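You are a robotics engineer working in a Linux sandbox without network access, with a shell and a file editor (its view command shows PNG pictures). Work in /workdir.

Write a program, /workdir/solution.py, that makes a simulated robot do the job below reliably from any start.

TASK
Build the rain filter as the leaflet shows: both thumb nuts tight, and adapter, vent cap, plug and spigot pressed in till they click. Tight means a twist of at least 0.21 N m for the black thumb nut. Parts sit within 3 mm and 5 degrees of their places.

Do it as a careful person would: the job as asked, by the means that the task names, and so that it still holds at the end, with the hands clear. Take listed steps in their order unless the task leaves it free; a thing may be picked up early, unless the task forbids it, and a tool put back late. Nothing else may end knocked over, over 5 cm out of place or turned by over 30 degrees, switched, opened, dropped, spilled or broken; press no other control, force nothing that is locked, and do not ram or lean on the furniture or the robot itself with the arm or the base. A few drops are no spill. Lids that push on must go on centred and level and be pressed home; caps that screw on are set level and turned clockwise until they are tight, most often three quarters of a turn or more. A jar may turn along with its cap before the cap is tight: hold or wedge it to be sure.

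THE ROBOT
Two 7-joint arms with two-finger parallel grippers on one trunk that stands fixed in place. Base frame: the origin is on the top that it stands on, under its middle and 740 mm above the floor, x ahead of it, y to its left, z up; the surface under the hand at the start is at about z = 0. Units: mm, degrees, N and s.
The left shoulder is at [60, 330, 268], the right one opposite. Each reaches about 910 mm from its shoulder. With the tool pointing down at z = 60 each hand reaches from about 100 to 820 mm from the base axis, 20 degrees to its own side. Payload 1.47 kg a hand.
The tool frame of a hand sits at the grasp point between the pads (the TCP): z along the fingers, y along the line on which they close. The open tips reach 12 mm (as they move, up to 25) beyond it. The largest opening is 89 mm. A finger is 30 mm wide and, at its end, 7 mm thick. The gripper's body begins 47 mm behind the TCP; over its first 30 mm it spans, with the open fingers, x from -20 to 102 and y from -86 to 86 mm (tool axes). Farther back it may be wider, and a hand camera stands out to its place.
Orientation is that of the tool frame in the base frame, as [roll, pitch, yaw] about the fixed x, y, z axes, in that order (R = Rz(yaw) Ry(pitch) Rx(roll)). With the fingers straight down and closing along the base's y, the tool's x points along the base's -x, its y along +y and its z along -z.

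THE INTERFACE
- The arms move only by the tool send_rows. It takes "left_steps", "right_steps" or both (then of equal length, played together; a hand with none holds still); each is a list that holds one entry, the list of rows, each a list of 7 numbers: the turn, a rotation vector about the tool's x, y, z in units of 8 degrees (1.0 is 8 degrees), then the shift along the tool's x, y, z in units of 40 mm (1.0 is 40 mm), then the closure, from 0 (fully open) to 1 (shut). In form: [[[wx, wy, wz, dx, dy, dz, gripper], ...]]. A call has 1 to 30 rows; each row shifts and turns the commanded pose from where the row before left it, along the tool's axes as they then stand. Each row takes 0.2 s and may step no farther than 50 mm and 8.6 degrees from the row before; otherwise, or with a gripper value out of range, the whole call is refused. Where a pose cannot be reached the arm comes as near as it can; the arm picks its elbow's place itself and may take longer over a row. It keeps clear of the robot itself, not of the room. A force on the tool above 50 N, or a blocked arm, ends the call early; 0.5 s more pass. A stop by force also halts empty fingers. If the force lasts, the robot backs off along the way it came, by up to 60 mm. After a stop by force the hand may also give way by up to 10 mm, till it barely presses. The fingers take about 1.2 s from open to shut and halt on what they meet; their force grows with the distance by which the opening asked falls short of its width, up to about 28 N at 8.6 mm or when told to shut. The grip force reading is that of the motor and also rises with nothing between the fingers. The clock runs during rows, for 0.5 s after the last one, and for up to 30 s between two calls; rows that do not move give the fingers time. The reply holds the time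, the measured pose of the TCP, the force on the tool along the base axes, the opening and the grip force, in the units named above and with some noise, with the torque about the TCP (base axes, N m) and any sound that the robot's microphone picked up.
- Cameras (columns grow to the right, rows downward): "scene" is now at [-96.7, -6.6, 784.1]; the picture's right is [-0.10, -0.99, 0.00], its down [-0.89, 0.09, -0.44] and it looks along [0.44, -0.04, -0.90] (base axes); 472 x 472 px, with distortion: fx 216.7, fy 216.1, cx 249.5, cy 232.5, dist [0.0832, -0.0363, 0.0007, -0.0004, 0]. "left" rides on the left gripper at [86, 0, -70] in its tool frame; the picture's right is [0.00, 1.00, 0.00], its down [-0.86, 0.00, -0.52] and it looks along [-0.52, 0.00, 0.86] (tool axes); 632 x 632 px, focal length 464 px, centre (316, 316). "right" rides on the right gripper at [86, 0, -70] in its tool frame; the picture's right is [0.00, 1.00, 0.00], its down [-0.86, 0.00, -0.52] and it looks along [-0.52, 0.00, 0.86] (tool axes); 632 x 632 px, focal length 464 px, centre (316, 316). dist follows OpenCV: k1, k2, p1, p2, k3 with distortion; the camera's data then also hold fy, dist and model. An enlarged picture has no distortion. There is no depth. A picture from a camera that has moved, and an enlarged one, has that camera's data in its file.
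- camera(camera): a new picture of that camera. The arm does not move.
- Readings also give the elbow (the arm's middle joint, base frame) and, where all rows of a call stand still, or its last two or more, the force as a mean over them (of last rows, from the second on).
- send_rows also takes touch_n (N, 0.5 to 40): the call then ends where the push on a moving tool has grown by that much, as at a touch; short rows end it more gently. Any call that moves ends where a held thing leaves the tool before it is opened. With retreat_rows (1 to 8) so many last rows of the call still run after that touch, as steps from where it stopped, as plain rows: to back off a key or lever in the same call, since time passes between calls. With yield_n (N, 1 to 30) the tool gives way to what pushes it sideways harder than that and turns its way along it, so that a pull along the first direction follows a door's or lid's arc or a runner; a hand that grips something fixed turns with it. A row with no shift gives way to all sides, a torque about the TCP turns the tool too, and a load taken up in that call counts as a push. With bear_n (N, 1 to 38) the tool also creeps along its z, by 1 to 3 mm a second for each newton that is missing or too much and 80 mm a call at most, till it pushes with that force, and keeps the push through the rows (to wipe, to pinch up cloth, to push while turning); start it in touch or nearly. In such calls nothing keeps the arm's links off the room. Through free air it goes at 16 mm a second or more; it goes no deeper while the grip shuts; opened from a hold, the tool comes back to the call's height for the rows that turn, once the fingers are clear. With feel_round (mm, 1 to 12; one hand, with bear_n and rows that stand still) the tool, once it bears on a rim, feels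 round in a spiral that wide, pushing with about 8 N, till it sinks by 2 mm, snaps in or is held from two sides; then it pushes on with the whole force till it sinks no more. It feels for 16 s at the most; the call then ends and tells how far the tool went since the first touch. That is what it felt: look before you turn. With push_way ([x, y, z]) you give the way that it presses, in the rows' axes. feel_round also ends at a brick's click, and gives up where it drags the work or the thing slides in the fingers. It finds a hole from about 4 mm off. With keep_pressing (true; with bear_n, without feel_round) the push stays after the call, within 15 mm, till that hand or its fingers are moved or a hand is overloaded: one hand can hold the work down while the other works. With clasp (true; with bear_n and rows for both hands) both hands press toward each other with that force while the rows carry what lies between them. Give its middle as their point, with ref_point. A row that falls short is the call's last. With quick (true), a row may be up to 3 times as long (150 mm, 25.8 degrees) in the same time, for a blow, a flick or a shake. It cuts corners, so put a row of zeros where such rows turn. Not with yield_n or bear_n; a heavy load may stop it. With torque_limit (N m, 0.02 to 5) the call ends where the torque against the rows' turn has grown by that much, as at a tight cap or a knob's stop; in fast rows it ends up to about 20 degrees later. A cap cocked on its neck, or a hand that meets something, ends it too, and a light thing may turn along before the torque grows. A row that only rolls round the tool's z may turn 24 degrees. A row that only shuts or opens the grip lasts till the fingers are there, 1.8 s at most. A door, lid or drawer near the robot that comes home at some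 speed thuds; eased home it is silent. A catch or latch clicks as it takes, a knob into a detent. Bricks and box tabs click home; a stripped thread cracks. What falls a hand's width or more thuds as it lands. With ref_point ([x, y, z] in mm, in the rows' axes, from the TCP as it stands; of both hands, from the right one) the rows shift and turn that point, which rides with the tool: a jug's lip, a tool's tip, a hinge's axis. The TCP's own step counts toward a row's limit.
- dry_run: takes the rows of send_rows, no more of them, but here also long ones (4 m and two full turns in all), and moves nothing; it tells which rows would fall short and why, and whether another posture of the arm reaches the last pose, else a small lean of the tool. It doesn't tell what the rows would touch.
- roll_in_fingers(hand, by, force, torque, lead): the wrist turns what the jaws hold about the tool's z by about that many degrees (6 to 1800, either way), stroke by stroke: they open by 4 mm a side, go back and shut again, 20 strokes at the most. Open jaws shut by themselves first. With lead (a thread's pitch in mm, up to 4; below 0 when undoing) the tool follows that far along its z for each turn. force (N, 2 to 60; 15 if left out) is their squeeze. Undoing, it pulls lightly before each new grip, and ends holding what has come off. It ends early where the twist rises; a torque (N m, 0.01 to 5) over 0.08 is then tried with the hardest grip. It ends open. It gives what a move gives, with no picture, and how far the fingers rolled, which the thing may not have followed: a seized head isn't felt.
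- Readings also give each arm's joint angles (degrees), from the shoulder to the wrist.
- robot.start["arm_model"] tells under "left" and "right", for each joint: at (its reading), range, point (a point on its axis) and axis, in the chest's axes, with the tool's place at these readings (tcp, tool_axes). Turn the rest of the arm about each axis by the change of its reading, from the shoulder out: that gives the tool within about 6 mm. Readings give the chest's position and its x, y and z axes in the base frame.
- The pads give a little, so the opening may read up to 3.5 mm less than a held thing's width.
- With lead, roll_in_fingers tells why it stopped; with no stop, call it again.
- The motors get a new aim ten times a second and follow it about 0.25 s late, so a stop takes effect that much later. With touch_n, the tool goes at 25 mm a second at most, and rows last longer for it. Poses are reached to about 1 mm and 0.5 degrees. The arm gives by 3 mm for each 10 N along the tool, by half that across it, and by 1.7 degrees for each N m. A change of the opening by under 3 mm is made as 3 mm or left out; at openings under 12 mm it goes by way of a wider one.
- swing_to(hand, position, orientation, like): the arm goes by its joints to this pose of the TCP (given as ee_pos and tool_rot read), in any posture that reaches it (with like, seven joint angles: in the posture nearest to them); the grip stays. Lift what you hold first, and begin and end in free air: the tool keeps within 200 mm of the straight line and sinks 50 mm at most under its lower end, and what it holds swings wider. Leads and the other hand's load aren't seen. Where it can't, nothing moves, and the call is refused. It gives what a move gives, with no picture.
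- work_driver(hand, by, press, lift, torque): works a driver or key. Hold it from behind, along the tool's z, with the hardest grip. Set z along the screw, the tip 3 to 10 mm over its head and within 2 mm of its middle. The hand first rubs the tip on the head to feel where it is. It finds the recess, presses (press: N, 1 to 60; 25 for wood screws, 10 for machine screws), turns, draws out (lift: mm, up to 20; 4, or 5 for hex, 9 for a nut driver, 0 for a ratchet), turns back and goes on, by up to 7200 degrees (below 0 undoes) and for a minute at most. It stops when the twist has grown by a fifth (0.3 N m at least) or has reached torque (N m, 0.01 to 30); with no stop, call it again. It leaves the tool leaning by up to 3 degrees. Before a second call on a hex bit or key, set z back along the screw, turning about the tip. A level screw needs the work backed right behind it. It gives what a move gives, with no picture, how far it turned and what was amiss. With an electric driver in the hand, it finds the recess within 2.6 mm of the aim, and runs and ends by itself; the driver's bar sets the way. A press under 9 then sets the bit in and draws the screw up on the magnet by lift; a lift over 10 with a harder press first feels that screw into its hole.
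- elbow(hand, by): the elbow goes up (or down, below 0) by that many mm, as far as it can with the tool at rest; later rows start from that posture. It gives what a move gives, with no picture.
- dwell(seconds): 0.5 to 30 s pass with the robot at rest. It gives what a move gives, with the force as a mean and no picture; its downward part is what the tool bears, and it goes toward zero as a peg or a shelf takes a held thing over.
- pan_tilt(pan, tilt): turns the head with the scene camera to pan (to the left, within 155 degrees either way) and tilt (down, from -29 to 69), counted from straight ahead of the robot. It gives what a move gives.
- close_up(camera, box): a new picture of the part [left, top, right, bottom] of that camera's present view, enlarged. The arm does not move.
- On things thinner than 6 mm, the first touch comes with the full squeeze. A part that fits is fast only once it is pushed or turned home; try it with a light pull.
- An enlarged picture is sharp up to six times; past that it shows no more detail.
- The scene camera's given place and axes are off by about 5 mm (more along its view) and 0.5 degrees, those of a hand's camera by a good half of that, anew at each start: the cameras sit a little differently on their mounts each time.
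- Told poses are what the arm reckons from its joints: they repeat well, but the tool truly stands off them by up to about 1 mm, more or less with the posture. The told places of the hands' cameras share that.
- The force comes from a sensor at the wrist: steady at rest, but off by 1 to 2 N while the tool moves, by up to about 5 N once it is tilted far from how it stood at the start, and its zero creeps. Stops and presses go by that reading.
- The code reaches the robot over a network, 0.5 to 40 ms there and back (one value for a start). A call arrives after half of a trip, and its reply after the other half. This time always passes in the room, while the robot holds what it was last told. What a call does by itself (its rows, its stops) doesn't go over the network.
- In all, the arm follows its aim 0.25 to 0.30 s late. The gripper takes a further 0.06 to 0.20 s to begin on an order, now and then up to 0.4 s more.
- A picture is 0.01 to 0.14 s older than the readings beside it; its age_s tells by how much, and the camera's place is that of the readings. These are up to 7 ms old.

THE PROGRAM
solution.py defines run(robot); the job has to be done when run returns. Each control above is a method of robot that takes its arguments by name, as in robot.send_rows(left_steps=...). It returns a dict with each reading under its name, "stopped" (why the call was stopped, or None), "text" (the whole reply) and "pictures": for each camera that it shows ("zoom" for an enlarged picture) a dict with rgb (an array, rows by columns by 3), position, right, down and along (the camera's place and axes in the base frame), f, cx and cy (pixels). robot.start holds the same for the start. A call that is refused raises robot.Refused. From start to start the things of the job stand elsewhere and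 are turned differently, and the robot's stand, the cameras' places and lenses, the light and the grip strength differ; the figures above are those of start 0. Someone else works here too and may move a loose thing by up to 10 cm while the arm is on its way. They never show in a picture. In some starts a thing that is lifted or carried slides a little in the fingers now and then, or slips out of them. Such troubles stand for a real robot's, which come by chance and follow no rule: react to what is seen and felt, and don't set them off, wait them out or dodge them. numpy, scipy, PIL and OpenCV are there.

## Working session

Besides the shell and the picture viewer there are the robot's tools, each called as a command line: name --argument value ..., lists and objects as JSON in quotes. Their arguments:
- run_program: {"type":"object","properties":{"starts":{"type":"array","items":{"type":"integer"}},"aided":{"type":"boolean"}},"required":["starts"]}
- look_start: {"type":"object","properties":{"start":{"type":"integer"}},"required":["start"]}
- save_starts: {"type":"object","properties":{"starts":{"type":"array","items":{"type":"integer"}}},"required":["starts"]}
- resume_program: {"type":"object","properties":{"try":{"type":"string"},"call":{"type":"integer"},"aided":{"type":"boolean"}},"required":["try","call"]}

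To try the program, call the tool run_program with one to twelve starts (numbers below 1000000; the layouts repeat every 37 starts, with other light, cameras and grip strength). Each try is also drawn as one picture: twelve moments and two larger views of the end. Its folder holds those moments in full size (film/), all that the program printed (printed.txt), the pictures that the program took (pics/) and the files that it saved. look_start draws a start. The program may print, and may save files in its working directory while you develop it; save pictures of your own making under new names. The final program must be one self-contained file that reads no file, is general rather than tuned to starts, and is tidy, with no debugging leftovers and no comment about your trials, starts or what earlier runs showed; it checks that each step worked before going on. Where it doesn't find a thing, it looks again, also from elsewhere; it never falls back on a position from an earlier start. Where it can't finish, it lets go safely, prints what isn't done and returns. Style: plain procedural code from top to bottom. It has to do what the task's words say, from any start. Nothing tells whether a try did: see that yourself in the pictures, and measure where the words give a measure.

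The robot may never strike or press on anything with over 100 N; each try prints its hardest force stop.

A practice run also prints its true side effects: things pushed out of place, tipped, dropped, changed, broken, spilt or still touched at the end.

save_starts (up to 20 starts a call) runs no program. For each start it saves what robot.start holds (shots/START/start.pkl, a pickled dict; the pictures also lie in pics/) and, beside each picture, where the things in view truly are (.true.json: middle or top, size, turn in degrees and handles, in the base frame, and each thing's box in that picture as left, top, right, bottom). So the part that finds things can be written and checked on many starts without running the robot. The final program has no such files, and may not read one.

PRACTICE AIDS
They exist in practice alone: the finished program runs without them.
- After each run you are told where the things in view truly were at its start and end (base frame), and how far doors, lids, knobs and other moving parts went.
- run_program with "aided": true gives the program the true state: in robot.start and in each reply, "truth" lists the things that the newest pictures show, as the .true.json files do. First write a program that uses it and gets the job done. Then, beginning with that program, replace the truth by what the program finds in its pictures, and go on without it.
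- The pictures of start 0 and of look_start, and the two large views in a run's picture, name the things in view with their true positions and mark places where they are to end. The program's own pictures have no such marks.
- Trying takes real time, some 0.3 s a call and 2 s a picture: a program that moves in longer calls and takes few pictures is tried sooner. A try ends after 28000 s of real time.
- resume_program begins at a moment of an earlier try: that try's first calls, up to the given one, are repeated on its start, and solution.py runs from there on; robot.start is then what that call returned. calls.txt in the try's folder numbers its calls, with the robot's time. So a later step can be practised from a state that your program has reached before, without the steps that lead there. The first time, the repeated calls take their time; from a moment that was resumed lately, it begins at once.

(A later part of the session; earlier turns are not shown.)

run_program --starts '[0,1,3,4,7,13,16,20,25,27,33,34]' --aided true

```text
start 0: the program ran to its end; ended at 4280 s after 1989 calls; force stops 0; side effects: none; picture: runs/016_start0/film.png
truly, at the start (base frame, mm): weir plate middle [365.0, 200.0, 44.0], turned -90.0 degrees; coarse screen middle [365.0, 158.0, 44.0], turned -90.0 degrees; fine screen middle [365.0, 242.0, 44.0], turned -90.0 degrees; leaf basket middle [116.0, -92.0, 36.0], turned 15.0 degrees; float ball middle [392.0, -268.0, 26.0], turned -138.0 degrees; filter lid middle [390.0, -60.0, 64.0], turned -90.0 degrees; black thumb nut middle [510.0, -347.0, 8.0], turned 134.0 degrees; black thumb nut middle [190.0, -85.0, 8.0], turned -107.0 degrees; downspout adapter middle [127.0, 223.0, 22.0], turned -59.0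 degrees; vent cap middle [45.0, -172.0, 10.0], turned -71.0 degrees; drain plug middle [242.0, -292.0, 25.0], turned -90.0 degrees; hose spigot middle [307.0, -318.0, 21.0], turned -68.0 degrees; filter leaflet middle [607.0, -22.0, 133.0], turned -81.0 degrees; cracked roller middle [245.0, -550.0, 20.0], turned -90.0 degrees
truly, at the end (base frame, mm): leaf basket middle [260.0, 12.0, 56.0], turned 31.0 degrees; filter lid middle [260.0, -60.0, 109.0], turned -90.0 degrees; black thumb nut middle [510.0, -347.0, 8.0], turned 134.0 degrees; black thumb nut middle [190.0, -85.0, 8.0], turned -107.0 degrees; downspout adapter middle [127.0, 223.0, 22.0], turned -59.0 degrees; vent cap middle [45.0, -172.0, 10.0], turned -71.0 degrees; drain plug middle [242.0, -292.0, 25.0], turned -90.0 degrees; hose spigot middle [307.0, -318.0, 21.0], turned -68.0 degrees
!! search: it is nowhere to be seen
lid: it is nowhere to be seen
[1326 2721s]   search lid
[1335 2758s]   find lid n=2 0.27 22.5s NONE
[1339 2785s]   find lid n=3 0.27 27.6s NONE
[1343 2817s]   find lid n=4 0.27 43.8s NONE
trying another view: swing_to was refused: it found no way there; nothing moved
[1381 2882s]   find lid n=9 0.27 31.0s NONE
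[1419 2954s]   find lid n=9 0.27 33.7s NONE
[1458 3024s]   find lid n=9 0.27 26.9s NONE
[1458 3024s]   !! search: it is nowhere to be seen
lid: it is nowhere to be seen
[1458 3024s]   search lid
[1467 3063s]   find lid n=2 0.27 23.8s NONE
[1471 3092s]   find lid n=3 0.27 25.8s NONE
[1475 3122s]   find lid n=4 0.27 42.2s NONE
trying another view: swing_to was refused: it found no way there; nothing moved
[1513 3186s]   find lid n=9 0.27 31.1s NONE
[1551 3257s]   find lid n=9 0.27 34.1s NONE
[1590 3329s]   find lid n=9 0.27 33.5s NONE
[1590 3329s]   !! search: it is nowhere to be seen
lid: it is nowhere to be seen
[1590 3329s]   search lid
[1599 3370s]   find lid n=2 0.27 19.6s NONE
[1603 3394s]   find lid n=3 0.27 25.1s NONE
[1607 3423s]   find lid n=4 0.27 37.7s NONE
trying another view: swing_to was refused: it found no way there; nothing moved
[1645 3488s]   find lid n=9 0.27 40.2s NONE
[1683 3557s]   find lid n=9 0.27 36.4s NONE
[1722 3629s]   find lid n=9 0.27 31.3s NONE
[1722 3629s]   !! search: it is nowhere to be seen
lid: it is nowhere to be seen
[1722 3629s]   search lid
[1731 3670s]   find lid n=2 0.27 25.9s NONE
[1735 3701s]   find lid n=3 0.27 27.5s NONE
[1739 3732s]   find lid n=4 0.27 35.7s NONE
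trying another view: swing_to was refused: it found no way there; nothing moved
[1777 3797s]   find lid n=9 0.27 33.7s NONE
[1815 3867s]   find lid n=9 0.27 32.4s NONE
[1854 3938s]   find lid n=9 0.27 29.7s NONE
[1854 3938s]   !! search: it is nowhere to be seen
lid: it is nowhere to be seen
[1854 3938s]   search lid
[1863 3979s]   find lid n=2 0.27 23.8s NONE
[1867 4008s]   find lid n=3 0.27 28.8s NONE
[1871 4041s]   find lid n=4 0.27 42.2s NONE
trying another view: swing_to was refused: it found no way there; nothing moved
[1909 4106s]   find lid n=9 0.27 29.7s NONE
[1947 4176s]   find lid n=9 0.27 34.5s NONE
[1986 4247s]   find lid n=9 0.27 29.1s NONE
[1986 4247s]   !! search: it is nowhere to be seen
lid: it is nowhere to be seen
[1986 4247s]   !! mount: the lid could not be fitted
giving up: the lid could not be fitted
not done: lid, first nut, second nut, adapter, vent cap, plug, spigot
[1989 4280s] END

start 1: the program ran to its end; ended at 940 s after 666 calls; force stops 0; side effects: none; picture: runs/016_start1/film.png
truly, at the start (base frame, mm): weir plate middle [365.0, 200.0, 44.0], turned -90.0 degrees; coarse screen middle [365.0, 158.0, 44.0], turned -90.0 degrees; fine screen middle [365.0, 242.0, 44.0], turned -90.0 degrees; leaf basket middle [480.0, 165.0, 36.0], turned -95.0 degrees; float ball middle [155.0, -102.0, 18.0], turned -101.0 degrees; filter lid middle [390.0, -60.0, 64.0], turned -90.0 degrees; black thumb nut middle [399.0, -388.0, 16.0], turned 156.0 degrees; black thumb nut middle [287.0, -457.0, 8.0], turned -120.0 degrees; downspout adapter middle [78.0, 146.0, 22.0], turned -172.0 degrees; vent cap middle [476.0, -191.0, 10.0], turned -128.0 degrees; drain plug middle [254.0, -335.0, 21.0], turned 102.0 degrees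; hose spigot middle [233.0, -364.0, 25.0], turned -90.0 degrees; filter leaflet middle [632.0, -60.0, 133.0], turned -90.0 degrees; cracked roller middle [245.0, -550.0, 20.0], turned -90.0 degrees
truly, at the end (base frame, mm): leaf basket middle [260.0, 13.0, 56.0], turned -80.0 degrees; filter lid middle [260.0, -60.0, 109.0], turned -90.0 degrees; black thumb nut middle [260.0, -198.0, 108.0], turned 178.0 degrees; black thumb nut middle [260.0, 78.0, 108.0], turned -46.0 degrees; downspout adapter middle [260.0, 12.0, 124.0], turned 91.0 degrees; vent cap middle [260.0, -142.0, 110.0], turned -142.0 degrees; hose spigot middle [233.0, -364.0, 25.0], turned -90.0 degrees
and can take it
plug: no hand can take it
[565 826s]   search plug
[573 835s]   find plug n=2 0.60 0.3s at [ 332.  -113.9   12.9] err [ 0.  -0.9 -0.1] tilt 90/90
[573 835s]   !! plan_fetch: no hand can take it
plug: no hand can take it
[573 835s]   search plug
[581 844s]   find plug n=2 0.51 0.3s at [ 331.8 -113.7   12.9] err [-0.2 -0.7 -0.1] tilt 90/90
[581 844s]   !! plan_fetch: no hand can take it
plug: no hand can take it
[581 844s]   search plug
[589 852s]   find plug n=2 0.51 0.4s at [ 331.7 -113.5   12.9] err [-0.3 -0.5 -0.1] tilt 90/90
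[589 852s]   !! plan_fetch: no hand can take it
plug: no hand can take it
[589 852s]   search plug
[597 861s]   find plug n=2 0.54 0.4s at [ 331.8 -113.6   12.9] err [-0.2 -0.6 -0.1] tilt 90/90
[597 861s]   !! plan_fetch: no hand can take it
plug: no hand can take it
[597 861s]   search plug
[605 869s]   find plug n=2 0.49 0.4s at [ 332.4 -113.2   12.9] err [ 0.4 -0.2 -0.1] tilt 90/90
[605 869s]   !! plan_fetch: no hand can take it
plug: no hand can take it
[605 869s]   search plug
[613 878s]   find plug n=2 0.51 0.3s at [ 331.9 -113.9   12.9] err [-0.1 -0.9 -0.1] tilt 90/90
[613 878s]   !! plan_fetch: no hand can take it
plug: no hand can take it
[613 878s]   search plug
[621 886s]   find plug n=2 0.53 0.3s at [ 331.9 -113.6   12.9] err [-0.1 -0.6 -0.1] tilt 90/90
[621 886s]   !! plan_fetch: no hand can take it
plug: no hand can take it
[621 886s]   search plug
[629 894s]   find plug n=2 0.49 0.4s at [ 332.  -113.9   12.9] err [-0.  -0.9 -0.1] tilt 90/90
[629 894s]   !! plan_fetch: no hand can take it
plug: no hand can take it
[629 894s]   search plug
[637 903s]   find plug n=2 0.49 0.4s at [ 332.1 -113.7   12.9] err [ 0.1 -0.7 -0.1] tilt 90/90
[637 903s]   !! plan_fetch: no hand can take it
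plug: no hand can take it
[637 903s]   search plug
[645 911s]   find plug n=2 0.50 0.3s at [ 331.9 -113.6   12.9] err [-0.1 -0.6 -0.1] tilt 90/90
[645 911s]   !! plan_fetch: no hand can take it
plug: no hand can take it
[645 911s]   search plug
[653 920s]   find plug n=2 0.48 0.3s at [ 332.  -113.5   12.9] err [ 0.  -0.5 -0.1] tilt 90/90
[653 920s]   !! plan_fetch: no hand can take it
plug: no hand can take it
[653 920s]   search plug
[661 928s]   find plug n=2 0.52 0.3s at [ 331.6 -113.7   12.9] err [-0.4 -0.7 -0.1] tilt 90/90
[661 928s]   !! plan_fetch: no hand can take it
plug: no hand can take it
[661 928s]   !! mount: the plug could not be fitted
giving up: the plug could not be fitted
not done: plug, spigot
[666 940s] END

start 3: the program ran to its end; ended at 848 s after 581 calls; force stops 0; side effects: filter plug is still touched; picture: runs/016_start3/film.png
truly, at the start (base frame, mm): weir plate middle [365.0, 200.0, 44.0], turned -90.0 degrees; coarse screen middle [365.0, 158.0, 44.0], turned -90.0 degrees; fine screen middle [365.0, 242.0, 44.0], turned -90.0 degrees; leaf basket middle [245.0, 186.0, 36.0], turned -49.0 degrees; float ball middle [403.0, -346.0, 26.0], turned 54.0 degrees; filter lid middle [390.0, -60.0, 64.0], turned -90.0 degrees; black thumb nut middle [485.0, -14.0, 8.0], turned -40.0 degrees; black thumb nut middle [31.0, -163.0, 8.0], turned -15.0 degrees; downspout adapter middle [13.0, 120.0, 22.0], turned 59.0 degrees; vent cap middle [207.0, -409.0, 14.0], turned -78.0 degrees; drain plug middle [311.0, -334.0, 21.0], turned -92.0 degrees; hose spigot middle [233.0, -364.0, 25.0], turned -90.0 degrees; filter leaflet middle [630.0, -22.0, 133.0], turned -92.0 degrees; folded crew t-shirt middle [359.0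, 488.0, 29.0], turned -89.0 degrees
truly, at the end (base frame, mm): leaf basket middle [261.0, 13.0, 56.0], turned -66.0 degrees; filter lid middle [260.0, -60.0, 109.0], turned -90.0 degrees; black thumb nut middle [260.0, 78.0, 108.0], turned -72.0 degrees; black thumb nut middle [260.0, -198.0, 108.0], turned -10.0 degrees; downspout adapter middle [260.0, 12.0, 124.0], turned 90.0 degrees; vent cap middle [260.0, -142.0, 110.0], turned 44.0 degrees; drain plug middle [421.0, -240.0, 190.0], turned 82.0 degrees; hose spigot middle [233.0, -364.0, 25.0], turned -90.0 degrees; filter leaflet middle [630.0, -22.0, 133.0], turned -92.0 degrees; cracked roller middle [245.0, -550.0, 20.0], turned -90.0 degrees
plug: it has slid in the fingers
[534 790s]   !! put: this grip does not suit its place
plug: this grip does not suit its place
[534 790s]   !! put: this grip does not suit its place
plug: this grip does not suit its place
[534 790s]   !! put: this grip does not suit its place
plug: this grip does not suit its place
[540 800s]   !! check_hold: it has slid in the fingers
[540 800s]   !! put: it has slid in the fingers
plug: it has slid in the fingers
[542 801s]   !! check_hold: it has slid in the fingers
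[542 801s]   !! put: it has slid in the fingers
plug: it has slid in the fingers
[544 803s]   hold [0.6 0.  0. ] at [ 311.6 -335.5   59.9] err [-0.4 -1.5  0.9] tilt 90/90
[546 804s]   hold [0.6 0.  0. ] at [ 311.3 -335.    36.6] err [ 0.3 -1.   0.6] tilt 91/90
[551 810s]   feel short 4.0 F [-0.5  0.   0.9] 
[553 813s]   plan plug left lean 80 span 26 open 33 cost 6.6 staged False 2.4s
[557 819s]   find plug n=1 0.72 0.1s at [ 311.1 -331.6   21.6] err [ 0.1 -1.6  0.6] tilt 90/90
[559 820s]   find plug n=2 0.73 0.1s at [ 311.1 -331.6   21.7] err [ 0.1 -1.6  0.7] tilt 90/90
[564 826s]   feel short -0.5 F [-0.4  0.2  0.5] 
[567 829s]   took w=25.9 at [ 310.9 -331.6   91.7] err [-0.1 -1.6  0.7] tilt 90/90
[572 835s]   !! check_hold: it has slid in the fingers
[572 835s]   !! put: it has slid in the fingers
plug: it has slid in the fingers
[572 835s]   !! put: this grip does not suit its place
plug: this grip does not suit its place
[572 835s]   !! put: this grip does not suit its place
plug: this grip does not suit its place
[572 835s]   !! put: this grip does not suit its place
plug: this grip does not suit its place
[576 844s]   !! check_hold: it has slid in the fingers
[576 844s]   !! put: it has slid in the fingers
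plug: it has slid in the fingers
[578 848s]   !! put: swing_to was refused: it found no way there; nothing moved
plug: swing_to was refused: it found no way there; nothing moved
[579 848s]   !! put: swing_to was refused: it found no way there; nothing moved
plug: swing_to was refused: it found no way there; nothing moved
[580 848s]   !! put: swing_to was refused: it found no way there; nothing moved
plug: swing_to was refused: it found no way there; nothing moved
[580 848s]   !! mount: the plug could not be fitted
giving up: the plug could not be fitted
[581 848s]   !! put: swing_to was refused: it found no way there; nothing moved
clearing the hands: swing_to was refused: it found no way there; nothing moved
not done: plug, spigot
[581 848s] END

start 4: the program ran to its end; ended at 925 s after 640 calls; force stops 0; side effects: none; picture: runs/016_start4/film.png
truly, at the start (base frame, mm): weir plate middle [365.0, 300.0, 44.0], turned -90.0 degrees; coarse screen middle [365.0, 258.0, 44.0], turned -90.0 degrees; fine screen middle [365.0, 342.0, 44.0], turned -90.0 degrees; leaf basket middle [259.0, 266.0, 36.0], turned -168.0 degrees; float ball middle [186.0, -332.0, 18.0], turned -27.0 degrees; filter lid middle [390.0, 40.0, 64.0], turned -90.0 degrees; black thumb nut middle [133.0, -148.0, 8.0], turned -55.0 degrees; black thumb nut middle [196.0, -128.0, 8.0], turned 40.0 degrees; downspout adapter middle [36.0, 151.0, 22.0], turned 55.0 degrees; vent cap middle [449.0, -109.0, 10.0], turned 25.0 degrees; drain plug middle [267.0, -215.0, 21.0], turned -113.0 degrees; hose spigot middle [342.0, -216.0, 21.0], turned -75.0 degrees; filter leaflet middle [611.0, -28.0, 133.0], turned -90.0 degrees; folded crew t-shirt middle [358.0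, 588.0, 29.0], turned -89.0 degrees
truly, at the end (base frame, mm): leaf basket middle [261.0, 112.0, 56.0], turned 175.0 degrees; filter lid middle [260.0, 39.0, 109.0], turned -90.0 degrees; black thumb nut middle [260.0, -98.0, 108.0], turned -67.0 degrees; black thumb nut middle [260.0, 178.0, 108.0], turned 85.0 degrees; downspout adapter middle [260.0, 111.0, 124.0], turned -90.0 degrees; vent cap middle [260.0, -43.0, 110.0], turned 11.0 degrees; drain plug middle [194.0, 112.0, 42.0], turned -90.0 degrees; hose spigot middle [185.0, -42.0, 60.0], turned -90.0 degrees
licked True F [-1.9 -4.9 18.6] 
[527 782s] == MOUNT vent cap
[527 782s]   plan vent cap left lean 0 span 24 open 46 cost 2.8 staged False 0.2s
[538 803s]   find vent cap n=1 0.73 0.0s at [ 447.5 -108.9    9.5] err [-1.5  0.1 -0.5] tilt 0/0
[543 807s]   find vent cap n=2 0.70 0.1s at [ 447.7 -109.     9.4] err [-1.3  0.  -0.6] tilt 0/0
[548 814s]   feel short -0.2 F [ 0.6  0.4 -0.6] 
[551 817s]   took w=23.5 at [ 447.3 -108.4   79.6] err [-1.7 -0.4 -0.4] tilt 1/0
[553 819s]   hold [0.5 0.  0. ] at [259.5 -42.8 145.3] err [-1.5  0.2 -0.7] tilt 1/0
[553 819s]   housing 0.54 [258.8  40.2  -0.5] -0.13
[556 821s]   hold [0.5 0.  0. ] at [258.8 -42.1 128. ] err [-1.2 -0.1 -0. ] tilt 0/1
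[556 821s]   housing 0.56 [258.5  40.2  -0.4] -0.12
[558 824s]   feel short 4.3 F [0.1 0.4 0.3] 
[561 828s]   PUSH clicked True F [-3.2  4.  15.2] 
[566 834s] == MOUNT plug
[566 834s]   plan plug left lean 80 span 26 open 48 cost 5.6 staged False 1.0s
[571 842s]   find plug n=1 0.68 0.1s at [ 267.7 -215.8   19.3] err [ 0.7 -0.8 -1.7] tilt 90/90
[573 843s]   find plug n=2 0.73 0.2s at [ 267.9 -216.    19.3] err [ 0.9 -1.  -1.7] tilt 90/90
[578 849s]   feel short -0.1 F [ 0.4  0.3 -0.8] 
[581 853s]   took w=26.0 at [ 268.5 -217.5   89.7] err [ 1.5 -1.5 -1.3] tilt 90/90
[584 856s]   hold [0.4 0.1 0.1] at [166.2 112.7  42. ] err [ 2.2  0.7 -1. ] tilt 90/89
[584 856s]   housing 0.51 [258.8  40.1  -0.2] -0.13
[586 858s]   hold [0.4 0.1 0.1] at [173.  111.9  42.8] err [ 2.   0.9 -1.2] tilt 90/90
[586 858s]   housing 0.47 [258.8  40.1  -0.3] -0.12
[589 862s]   feel short 0.2 F [-3.6  1.3 -2.9] 
[590 863s]   PUSH clicked True F [-12.1   0.8   0.7] 
[594 868s] == MOUNT spigot
[594 868s]   plan spigot left lean -90 span 13.0 open 26 cost 3.4 staged False 0.3s
[600 877s]   find spigot n=1 0.56 0.1s at [ 339.6 -216.5   20.9] err [-2.4 -0.5 -0.1] tilt 90/90
[603 879s]   find spigot n=2 0.60 0.2s at [ 339.5 -216.6   20.9] err [-2.5 -0.6 -0.1] tilt 90/90
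[607 884s]   feel short -0.5 F [ 0.4  0.4 -0.6] 
[610 887s]   took w=14.7 at [ 339.4 -217.1   91.6] err [-1.6 -0.1 -0.4] tilt 89/90
[613 890s]   hold [0.6 0.1 0.1] at [157.2 -41.6  59.2] err [-1.8  0.4  0.2] tilt 90/90
[613 890s]   housing 0.51 [259.1  40.3  -0.2] -0.07
[618 894s]   hold [0.6 0.1 0.1] at [163.2 -42.   59.5] err [-1.8 -0.  -0.5] tilt 90/90
[618 894s]   housing 0.64 [259.1  41.4  -0.2] -0.08
[624 902s]   feel short 4.0 F [-0.6 -0.1 -0.5] 
[629 908s]   PUSH clicked True F [-24.   -1.2   1.9] 
the rain filter is built
[640 925s] END

start 7: the program ran to its end; ended at 208 s after 119 calls; force stops 0; side effects: none; picture: runs/016_start7/film.png
truly, at the start (base frame, mm): weir plate middle [365.0, 100.0, 44.0], turned -90.0 degrees; coarse screen middle [365.0, 58.0, 44.0], turned -90.0 degrees; fine screen middle [365.0, 142.0, 44.0], turned -90.0 degrees; leaf basket middle [144.0, 148.0, 36.0], turned 142.0 degrees; float ball middle [455.0, -367.0, 18.0], turned 169.0 degrees; filter lid middle [390.0, -160.0, 64.0], turned -90.0 degrees; black thumb nut middle [357.0, -311.0, 8.0], turned -13.0 degrees; black thumb nut middle [491.0, -488.0, 8.0], turned 61.0 degrees; downspout adapter middle [200.0, -15.0, 22.0], turned 123.0 degrees; vent cap middle [150.0, -187.0, 10.0], turned 156.0 degrees; drain plug middle [263.0, -440.0, 21.0], turned 81.0 degrees; hose spigot middle [233.0, -464.0, 25.0], turned -90.0 degrees; filter leaflet middle [594.0, -84.0, 133.0], turned -81.0 degrees; folded crew t-shirt middle [358.0, 388.0, 29.0], turned -89.0 degrees; folded crew t-shirt middle [366.0, 391.0, 9.0], turned -91.0 degrees
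truly, at the end (base frame, mm): weir plate middle [365.0, 100.0, 44.0], turned -90.0 degrees; coarse screen middle [365.0, 58.0, 44.0], turned -90.0 degrees; fine screen middle [365.0, 142.0, 44.0], turned -90.0 degrees; leaf basket middle [260.0, -88.0, 56.0], turned 127.0 degrees; float ball middle [455.0, -367.0, 18.0], turned 169.0 degrees; filter lid middle [390.0, -160.0, 64.0], turned -90.0 degrees; black thumb nut middle [357.0, -311.0, 8.0], turned -13.0 degrees; black thumb nut middle [491.0, -488.0, 8.0], turned 61.0 degrees; downspout adapter middle [200.0, -15.0, 22.0], turned 123.0 degrees; vent cap middle [150.0, -187.0, 10.0], turned 156.0 degrees; drain plug middle [263.0, -440.0, 21.0], turned 81.0 degrees; hose spigot middle [233.0, -464.0, 25.0], turned -90.0 degrees
all left lean 0 span 36 open 58 cost 4.0 staged False 1.5s
[118 177s]   !! take: no free way for the left arm
ball: no free way for the left arm
[118 177s]   plan ball left lean 0 span 36 open 58 cost 3.2 staged False 0.8s
[118 177s]   !! take: no free way for the left arm
ball: no free way for the left arm
[118 177s]   plan ball left lean 0 span 36 open 58 cost 3.2 staged False 0.8s
[118 177s]   !! take: no free way for the left arm
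ball: no free way for the left arm
[118 177s]   plan ball left lean 0 span 36 open 58 cost 3.2 staged False 0.8s
[118 177s]   !! take: no free way for the left arm
ball: no free way for the left arm
[118 177s]   plan ball left lean 0 span 36 open 58 cost 3.2 staged False 0.7s
[118 177s]   !! take: no free way for the left arm
ball: no free way for the left arm
[118 177s]   plan ball left lean 0 span 36 open 58 cost 3.2 staged False 0.7s
[118 177s]   !! take: no free way for the left arm
ball: no free way for the left arm
[118 177s]   plan ball left lean 0 span 36 open 58 cost 3.2 staged False 0.7s
[118 177s]   !! take: no free way for the left arm
ball: no free way for the left arm
[118 177s]   plan ball left lean 0 span 36 open 58 cost 3.2 staged False 0.8s
[118 177s]   !! take: no free way for the left arm
ball: no free way for the left arm
[118 177s]   plan ball left lean 0 span 36 open 58 cost 3.2 staged False 0.8s
[118 177s]   !! take: no free way for the left arm
ball: no free way for the left arm
[118 177s]   plan ball left lean 0 span 36 open 58 cost 3.2 staged False 0.7s
[118 177s]   !! take: no free way for the left arm
ball: no free way for the left arm
[118 177s]   plan ball left lean 0 span 36 open 58 cost 3.2 staged False 0.7s
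[118 177s]   !! take: no free way for the left arm
ball: no free way for the left arm
[118 177s]   plan ball left lean 0 span 36 open 58 cost 3.2 staged False 0.7s
[118 177s]   !! take: no free way for the left arm
ball: no free way for the left arm
[118 177s]   plan ball left lean 0 span 36 open 58 cost 3.2 staged False 0.7s
[118 177s]   !! take: no free way for the left arm
ball: no free way for the left arm
[118 177s]   plan ball left lean 0 span 36 open 58 cost 3.2 staged False 0.7s
[118 177s]   !! take: no free way for the left arm
ball: no free way for the left arm
[118 177s]   !! mount: the ball could not be fitted
giving up: the ball could not be fitted
not done: ball, weir plate, coarse screen, fine screen, lid, first nut, second nut, adapter, vent cap, plug, spigot
[119 208s] END

start 13: the program ran to its end; ended at 980 s after 661 calls; force stops 0; side effects: none; picture: runs/016_start13/film.png
truly, at the start (base frame, mm): weir plate middle [365.0, 300.0, 44.0], turned -90.0 degrees; coarse screen middle [365.0, 258.0, 44.0], turned -90.0 degrees; fine screen middle [365.0, 342.0, 44.0], turned -90.0 degrees; leaf basket middle [484.0, 326.0, 36.0], turned -83.0 degrees; float ball middle [490.0, -23.0, 18.0], turned -43.0 degrees; filter lid middle [390.0, 40.0, 64.0], turned -90.0 degrees; black thumb nut middle [361.0, -245.0, 16.0], turned 167.0 degrees; black thumb nut middle [162.0, -55.0, 8.0], turned -132.0 degrees; downspout adapter middle [102.0, 188.0, 22.0], turned 174.0 degrees; vent cap middle [185.0, -279.0, 10.0], turned -127.0 degrees; drain plug middle [308.0, -211.0, 21.0], turned -102.0 degrees; hose spigot middle [288.0, -263.0, 22.0], turned -97.0 degrees; filter leaflet middle [630.0, 15.0, 133.0], turned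 -89.0 degrees; folded crew t-shirt middle [358.0, 588.0, 29.0], turned -89.0 degrees
truly, at the end (base frame, mm): leaf basket middle [260.0, 111.0, 56.0], turned -141.0 degrees; filter lid middle [259.0, 39.0, 109.0], turned -90.0 degrees; black thumb nut middle [260.0, 178.0, 108.0], turned 150.0 degrees; black thumb nut middle [260.0, -98.0, 108.0], turned -67.0 degrees; downspout adapter middle [259.0, 111.0, 124.0], turned 90.0 degrees; vent cap middle [259.0, -43.0, 110.0], turned 168.0 degrees; drain plug middle [194.0, 112.0, 42.0], turned -90.0 degrees; hose spigot middle [185.0, -42.0, 60.0], turned -90.0 degrees
06s]   hold [0.6 0.  0. ] at [258.7 -41.6 128.3] err [-1.3  1.4 -0.7] tilt 1/1
[535 806s]   housing 0.49 [258.   40.3   0.7] 0.08
[541 813s]   feel short 2.9 F [0.  0.4 0. ] 
[545 818s]   PUSH clicked True F [-2.4  4.6 20.4] 
[551 825s] == MOUNT plug
[551 825s]   plan plug left lean 80 span 26 open 48 cost 5.4 staged False 1.3s
[556 833s]   find plug n=1 0.73 0.1s at [ 309.4 -210.9   21. ] err [ 1.4  0.1 -0. ] tilt 90/90
[558 834s]   find plug n=2 0.72 0.1s at [ 309.3 -211.1   21. ] err [ 1.3 -0.1  0. ] tilt 90/90
[563 840s]   feel short -0.5 F [-0.1  0.2 -0.8] 
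[566 843s]   took w=26.0 at [ 308.8 -211.4   91.5] err [ 0.8 -0.4  0.5] tilt 90/90
[570 848s]   hold [0.6 0.  0. ] at [166.  111.6  43.7] err [ 1.  -0.4 -0.3] tilt 90/89
[570 848s]   housing 0.55 [259.  40.   1.] -0.05
[575 852s]   hold [0.6 0.  0. ] at [172.4 111.4  43.1] err [1.4 0.4 0.1] tilt 90/89
[575 852s]   housing 0.56 [258.9  39.9   0.8] -0.18
[581 859s]   feel short 8.1 F [ 0.2 -0.1 -0.8] 
[584 879s]   PUSH clicked True F [-24.3   2.    2.6] 
[588 884s] == MOUNT spigot
[588 884s]   plan spigot left lean -90 span 26 open 48 cost 4.0 staged True 7.6s
[594 900s]   find spigot n=1 0.69 0.1s at [ 287.4 -262.8   22.5] err [-0.6  0.2  0.5] tilt 99/99
[596 901s]   find spigot n=2 0.67 0.2s at [ 287.3 -262.9   22.5] err [-0.7  0.1  0.5] tilt 99/99
[601 908s]   feel short -0.0 F [ 0.2  0.  -0.8] 
[604 911s]   took w=25.6 at [ 287.2 -263.2   92.6] err [-0.8 -0.2  0.6] tilt 98/98
[608 915s]   hold [0.6 0.  0. ] at [138.7   0.1  52.3] err [-0.3  0.1  0.3] tilt 90/90
[613 919s]   hold [0.6 0.  0. ] at [138.6  -0.2  28.4] err [-0.4  0.8  0.4] tilt 90/91
[619 927s]   feel short 3.0 F [ 0.3 -0.3  0.1] 
[621 930s]   plan spigot left lean -90 span 13.0 open 26 cost 3.0 staged False 0.3s
[626 934s]   find spigot n=1 0.56 0.1s at [141.4   1.4  13.9] err [-0.6  0.4  0.9] tilt 90/90
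[628 935s]   find spigot n=2 0.59 0.2s at [141.5   1.4  13.8] err [-0.5  0.4  0.8] tilt 90/90
[629 938s]   feel short 0.8 F [ 0.  -0.1  0.2] 
[632 941s]   took w=14.8 at [141.8   0.1  83.4] err [-0.2  0.1  1.4] tilt 89/90
[636 945s]   hold [0.4 0.1 0. ] at [156.5 -41.5  60.5] err [-0.5 -0.5  0.5] tilt 90/91
[636 945s]   housing 0.45 [258.6  41.    0.7] 0.07
[641 950s]   hold [0.4 0.1 0.1] at [163.  -41.1  61. ] err [-0.  -0.1  1. ] tilt 90/91
[641 950s]   housing 0.58 [258.8  41.3   0.7] 0.01
[644 955s]   feel short 2.8 F [-1.1 -0.7 -0.3] 
[650 962s]   PUSH clicked True F [-27.9   0.3   2.5] 
the rain filter is built
[661 980s] END

start 16: the program ran to its end; ended at 1024 s after 723 calls; force stops 0; side effects: none; picture: runs/016_start16/film.png
truly, at the start (base frame, mm): weir plate middle [365.0, 700.0, 44.0], turned -90.0 degrees; coarse screen middle [365.0, 658.0, 44.0], turned -90.0 degrees; fine screen middle [365.0, 742.0, 44.0], turned -90.0 degrees; leaf basket middle [57.0, 610.0, 36.0], turned -15.0 degrees; float ball middle [476.0, 376.0, 18.0], turned -4.0 degrees; filter lid middle [390.0, 440.0, 64.0], turned -90.0 degrees; black thumb nut middle [76.0, 101.0, 8.0], turned 128.0 degrees; black thumb nut middle [466.0, 171.0, 8.0], turned 86.0 degrees; downspout adapter middle [247.0, 683.0, 22.0], turned -152.0 degrees; vent cap middle [311.0, 49.0, 10.0], turned -140.0 degrees; drain plug middle [306.0, 167.0, 21.0], turned -95.0 degrees; hose spigot middle [239.0, 168.0, 21.0], turned -95.0 degrees; brass thumb nut middle [250.0, -185.0, 113.0], turned -90.0 degrees; cracked roller middle [245.0, -50.0, 20.0], turned -90.0 degrees; steel roller middle [250.0, -185.0, 78.0], turned 90.0 degrees; nylon roller middle [250.0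, -185.0, 44.0], turned 90.0 degrees
truly, at the end (base frame, mm): filter lid middle [261.0, 440.0, 109.0], turned -90.0 degrees; black thumb nut middle [260.0, 302.0, 108.0], turned 103.0 degrees; vent cap middle [261.0, 358.0, 110.0], turned -97.0 degrees; hose spigot middle [462.0, 61.0, 13.0], turned 91.0 degrees
t found no way there; nothing moved
[640 915s]   hold [0.4 0.  0. ] at [460.4  60.2  50.8] err [0.4 0.2 0.8] tilt 90/90
[642 917s]   hold [0.4 0.  0. ] at [460.   60.5  28. ] err [ 1.   0.5 -0. ] tilt 90/90
[644 921s]   feel short 3.7 F [-0.6  1.3  0.9] 
[646 923s]   plan spigot left lean 80 span 13.0 open 35 cost 14.7 staged False 3.3s
[654 933s]   find spigot n=1 0.60 0.1s at [460.6  61.5  13. ] err [0.6 0.5 0. ] tilt 90/90
[657 935s]   find spigot n=2 0.59 0.2s at [460.5  61.4  13. ] err [ 0.5  0.4 -0. ] tilt 90/90
[658 937s]   feel short -0.4 F [-0.5  0.8  0.7] 
[661 940s]   took w=14.3 at [460.6  61.3  82.5] err [0.6 1.3 0.5] tilt 90/90
[665 948s]   !! put: swing_to was refused: it found no way there; nothing moved
spigot: swing_to was refused: it found no way there; nothing moved
[666 948s]   !! put: swing_to was refused: it found no way there; nothing moved
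spigot: swing_to was refused: it found no way there; nothing moved
[667 948s]   !! put: swing_to was refused: it found no way there; nothing moved
spigot: swing_to was refused: it found no way there; nothing moved
[668 948s]   !! put: swing_to was refused: it found no way there; nothing moved
spigot: swing_to was refused: it found no way there; nothing moved
[674 958s]   hold [0.4 0.  0. ] at [460.   61.3  51.3] err [0.  0.3 0.3] tilt 90/90
[676 960s]   hold [0.4 0.  0. ] at [460.6  62.1  27.8] err [ 0.6  1.1 -0.2] tilt 90/90
[682 968s]   feel short 3.7 F [-0.9  1.6  1. ] 
[684 971s]   plan spigot left lean 80 span 13.0 open 35 cost 17.7 staged False 3.6s
[688 977s]   find spigot n=1 0.60 0.1s at [460.9  60.9  13. ] err [-0.1  0.9 -0. ] tilt 90/90
[690 978s]   find spigot n=2 0.59 0.2s at [460.9  60.9  12.9] err [-0.1  0.9 -0.1] tilt 90/90
[692 982s]   feel short -0.6 F [-0.6  1.4  0.8] 
[695 985s]   took w=14.3 at [461.7  61.1  82.9] err [ 0.7  1.1 -0.1] tilt 90/90
[699 992s]   !! put: swing_to was refused: it found no way there; nothing moved
spigot: swing_to was refused: it found no way there; nothing moved
[700 992s]   !! put: swing_to was refused: it found no way there; nothing moved
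spigot: swing_to was refused: it found no way there; nothing moved
[700 992s]   !! mount: the spigot could not be fitted
giving up: the spigot could not be fitted
[706 1002s]   hold [0.4 0.  0. ] at [461.8  61.7  50.4] err [0.8 0.7 0.4] tilt 90/90
[709 1004s]   hold [0.4 0.  0. ] at [461.9  61.6  28.2] err [0.9 0.6 0.2] tilt 90/90
[715 1012s]   feel short 3.9 F [-1.3  1.4  1.6] 
not done: spigot
[723 1024s] END

start 20: the program ran to its end; ended at 1017 s after 715 calls; force stops 0; side effects: none; picture: runs/016_start20/film.png
truly, at the start (base frame, mm): weir plate middle [365.0, 100.0, 44.0], turned -90.0 degrees; coarse screen middle [365.0, 58.0, 44.0], turned -90.0 degrees; fine screen middle [365.0, 142.0, 44.0], turned -90.0 degrees; leaf basket middle [137.0, -177.0, 36.0], turned -37.0 degrees; float ball middle [384.0, -547.0, 18.0], turned 76.0 degrees; filter lid middle [390.0, -160.0, 64.0], turned -90.0 degrees; black thumb nut middle [432.0, -351.0, 8.0], turned 103.0 degrees; black thumb nut middle [336.0, -454.0, 16.0], turned -107.0 degrees; downspout adapter middle [165.0, 103.0, 22.0], turned 82.0 degrees; vent cap middle [296.0, -386.0, 18.0], turned -178.0 degrees; drain plug middle [243.0, -392.0, 25.0], turned -90.0 degrees; hose spigot middle [268.0, -421.0, 21.0], turned 74.0 degrees; filter leaflet middle [603.0, -183.0, 133.0], turned -96.0 degrees; brass thumb nut middle [250.0, -785.0, 113.0], turned -90.0 degrees; steel roller middle [250.0, -785.0, 78.0], turned 90.0 degrees; tie bar middle [250.0, -870.0, 99.0], turned -90.0 degrees
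truly, at the end (base frame, mm): leaf basket middle [260.0, -88.0, 56.0], turned -171.0 degrees; filter lid middle [260.0, -161.0, 109.0], turned -90.0 degrees; black thumb nut middle [260.0, -298.0, 108.0], turned 49.0 degrees; black thumb nut middle [260.0, -22.0, 108.0], turned -47.0 degrees; downspout adapter middle [259.0, -89.0, 124.0], turned 90.0 degrees; vent cap middle [260.0, -243.0, 110.0], turned -145.0 degrees; drain plug middle [194.0, -88.0, 42.0], turned -90.0 degrees; hose spigot middle [185.0, -242.0, 60.0], turned 90.0 degrees
n 0 span 35 open 57 cost 18.7 staged True 2.6s
[611 885s]   find plug n=1 0.75 0.1s at [ 242.7 -392.4   24.5] err [-0.3 -0.4 -0.5] tilt 90/90
[613 886s]   find plug n=2 0.76 0.2s at [ 242.9 -392.4   24.6] err [-0.1 -0.4 -0.4] tilt 90/90
[614 889s]   feel short -0.9 F [0.2 0.2 0.3] 
[617 892s]   took w=34.8 at [ 242.7 -393.6   94.8] err [-0.3 -1.6 -1.2] tilt 90/89
[622 901s]   hold [0.8 0.1 0. ] at [258.9  79.5  51. ] err [-0.1  1.5 -2. ] tilt 90/89
[625 904s]   hold [0.7 0.  0. ] at [258.1  79.7  27.7] err [ 0.1  0.7 -1.3] tilt 90/90
[631 911s]   feel short 2.1 F [ 0.1 -0.1  1.1] 
[633 913s]   plan plug right lean 80 span 26 open 48 cost 4.0 staged False 0.4s
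[638 920s]   find plug n=1 0.69 0.1s at [257.4  71.8  12.9] err [-0.6 -0.2 -0.1] tilt 90/90
[638 920s]   !! take: it lies otherwise than it seemed to
plug: it lies otherwise than it seemed to
[638 920s]   plan plug right lean 90 span 26 open 48 cost 5.0 staged False 1.1s
[642 923s]   find plug n=1 0.66 0.1s at [257.   71.8  11.8] err [-1.  -0.2 -1.2] tilt 90/90
[644 925s]   find plug n=2 0.68 0.2s at [257.   71.8  11.8] err [-1.  -0.2 -1.2] tilt 90/90
[649 931s]   feel short -1.1 F [0.2 0.2 0.5] 
[652 934s]   took w=25.2 at [256.9  71.4  82.8] err [-1.1 -0.6 -0.2] tilt 90/90
[656 940s]   hold [0.5 0.1 0. ] at [166.8 -89.   41.9] err [ 0.8  0.  -0.1] tilt 90/90
[656 940s]   housing 0.59 [ 260.5 -159.7    0.2] 0.20
[659 942s]   hold [0.6 0.  0. ] at [173.8 -87.5  42.4] err [ 0.8 -0.5 -0.6] tilt 90/90
[659 942s]   housing 0.67 [ 260.4 -159.6   -0.1] 0.18
[664 949s]   feel short 2.4 F [-0.8  0.5  0.8] 
[666 951s]   PUSH clicked True F [-13.4  -0.9   3.1] 
[670 956s] == MOUNT spigot
[670 956s]   plan spigot right lean 90 span 13.0 open 20 cost 9.5 staged False 2.1s
[679 970s]   find spigot n=1 0.64 0.1s at [ 268.7 -421.3   20.9] err [ 0.7 -0.3 -0.1] tilt 90/90
[684 974s]   find spigot n=2 0.61 0.2s at [ 268.8 -421.2   20.9] err [ 0.8 -0.2 -0.1] tilt 90/90
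[689 981s]   feel short -0.5 F [0.5 0.5 0.6] 
[692 984s]   took w=15.3 at [ 268.8 -421.2   91.5] err [-0.2  0.8  0.5] tilt 90/90
[697 992s]   hold [0.4 0.  0. ] at [ 158.8 -241.9   59.3] err [-0.2  0.1  0.3] tilt 90/91
[697 992s]   housing 0.44 [ 260.7 -159.7    0.3] 0.17
[699 994s]   hold [0.4 0.  0. ] at [ 164.9 -242.    60.1] err [-0.1 -0.   0.1] tilt 90/91
[699 994s]   housing 0.33 [ 260.5 -160.     0.2] 0.15
[702 999s]   feel short 3.8 F [-0.9  0.9  0.9] 
[706 1003s]   PUSH clicked True F [-32.8   4.7  -0.5] 
the rain filter is built
[715 1017s] END

start 25: the program ran to its end; ended at 1007 s after 699 calls; force stops 0; side effects: none; picture: runs/016_start25/film.png
truly, at the start (base frame, mm): weir plate middle [365.0, -100.0, 44.0], turned -90.0 degrees; coarse screen middle [365.0, -142.0, 44.0], turned -90.0 degrees; fine screen middle [365.0, -58.0, 44.0], turned -90.0 degrees; leaf basket middle [184.0, -79.0, 36.0], turned -78.0 degrees; float ball middle [339.0, -734.0, 18.0], turned -149.0 degrees; filter lid middle [390.0, -360.0, 64.0], turned -90.0 degrees; black thumb nut middle [116.0, -637.0, 8.0], turned -87.0 degrees; black thumb nut middle [464.0, -734.0, 8.0], turned -115.0 degrees; downspout adapter middle [151.0, -186.0, 22.0], turned -53.0 degrees; vent cap middle [383.0, -514.0, 10.0], turned 53.0 degrees; drain plug middle [304.0, -628.0, 21.0], turned -71.0 degrees; hose spigot middle [240.0, -640.0, 21.0], turned -88.0 degrees; folded crew t-shirt middle [359.0, 188.0, 29.0], turned -89.0 degrees; folded crew t-shirt middle [366.0, 191.0, 9.0], turned -91.0 degrees; filter leaflet middle [562.0, -353.0, 133.0], turned -92.0 degrees; brass thumb nut middle [250.0, -985.0, 113.0], turned -90.0 degrees
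truly, at the end (base frame, mm): leaf basket middle [261.0, -288.0, 56.0], turned -65.0 degrees; filter lid middle [261.0, -360.0, 109.0], turned -90.0 degrees; black thumb nut middle [260.0, -498.0, 108.0], turned -96.0 degrees; black thumb nut middle [260.0, -222.0, 108.0], turned -54.0 degrees; downspout adapter middle [260.0, -288.0, 124.0], turned -90.0 degrees; drain plug middle [304.0, -631.0, 21.0], turned -71.0 degrees; hose spigot middle [240.0, -640.0, 21.0], turned -88.0 degrees
othing moved
plug: swing_to was refused: it found no way there; nothing moved
[626 915s]   !! put: swing_to was refused: it found no way there; nothing moved
plug: swing_to was refused: it found no way there; nothing moved
[627 915s]   !! put: swing_to was refused: it found no way there; nothing moved
plug: swing_to was refused: it found no way there; nothing moved
[633 924s]   hold [0.7 0.  0. ] at [ 305.8 -630.4   58.7] err [ 0.8 -0.4 -0.3] tilt 90/90
[635 925s]   hold [0.7 0.  0. ] at [ 305.7 -630.3   35.6] err [ 0.7 -0.3 -0.4] tilt 90/90
[641 932s]   feel short 4.0 F [-0.1  0.3  1.1] 
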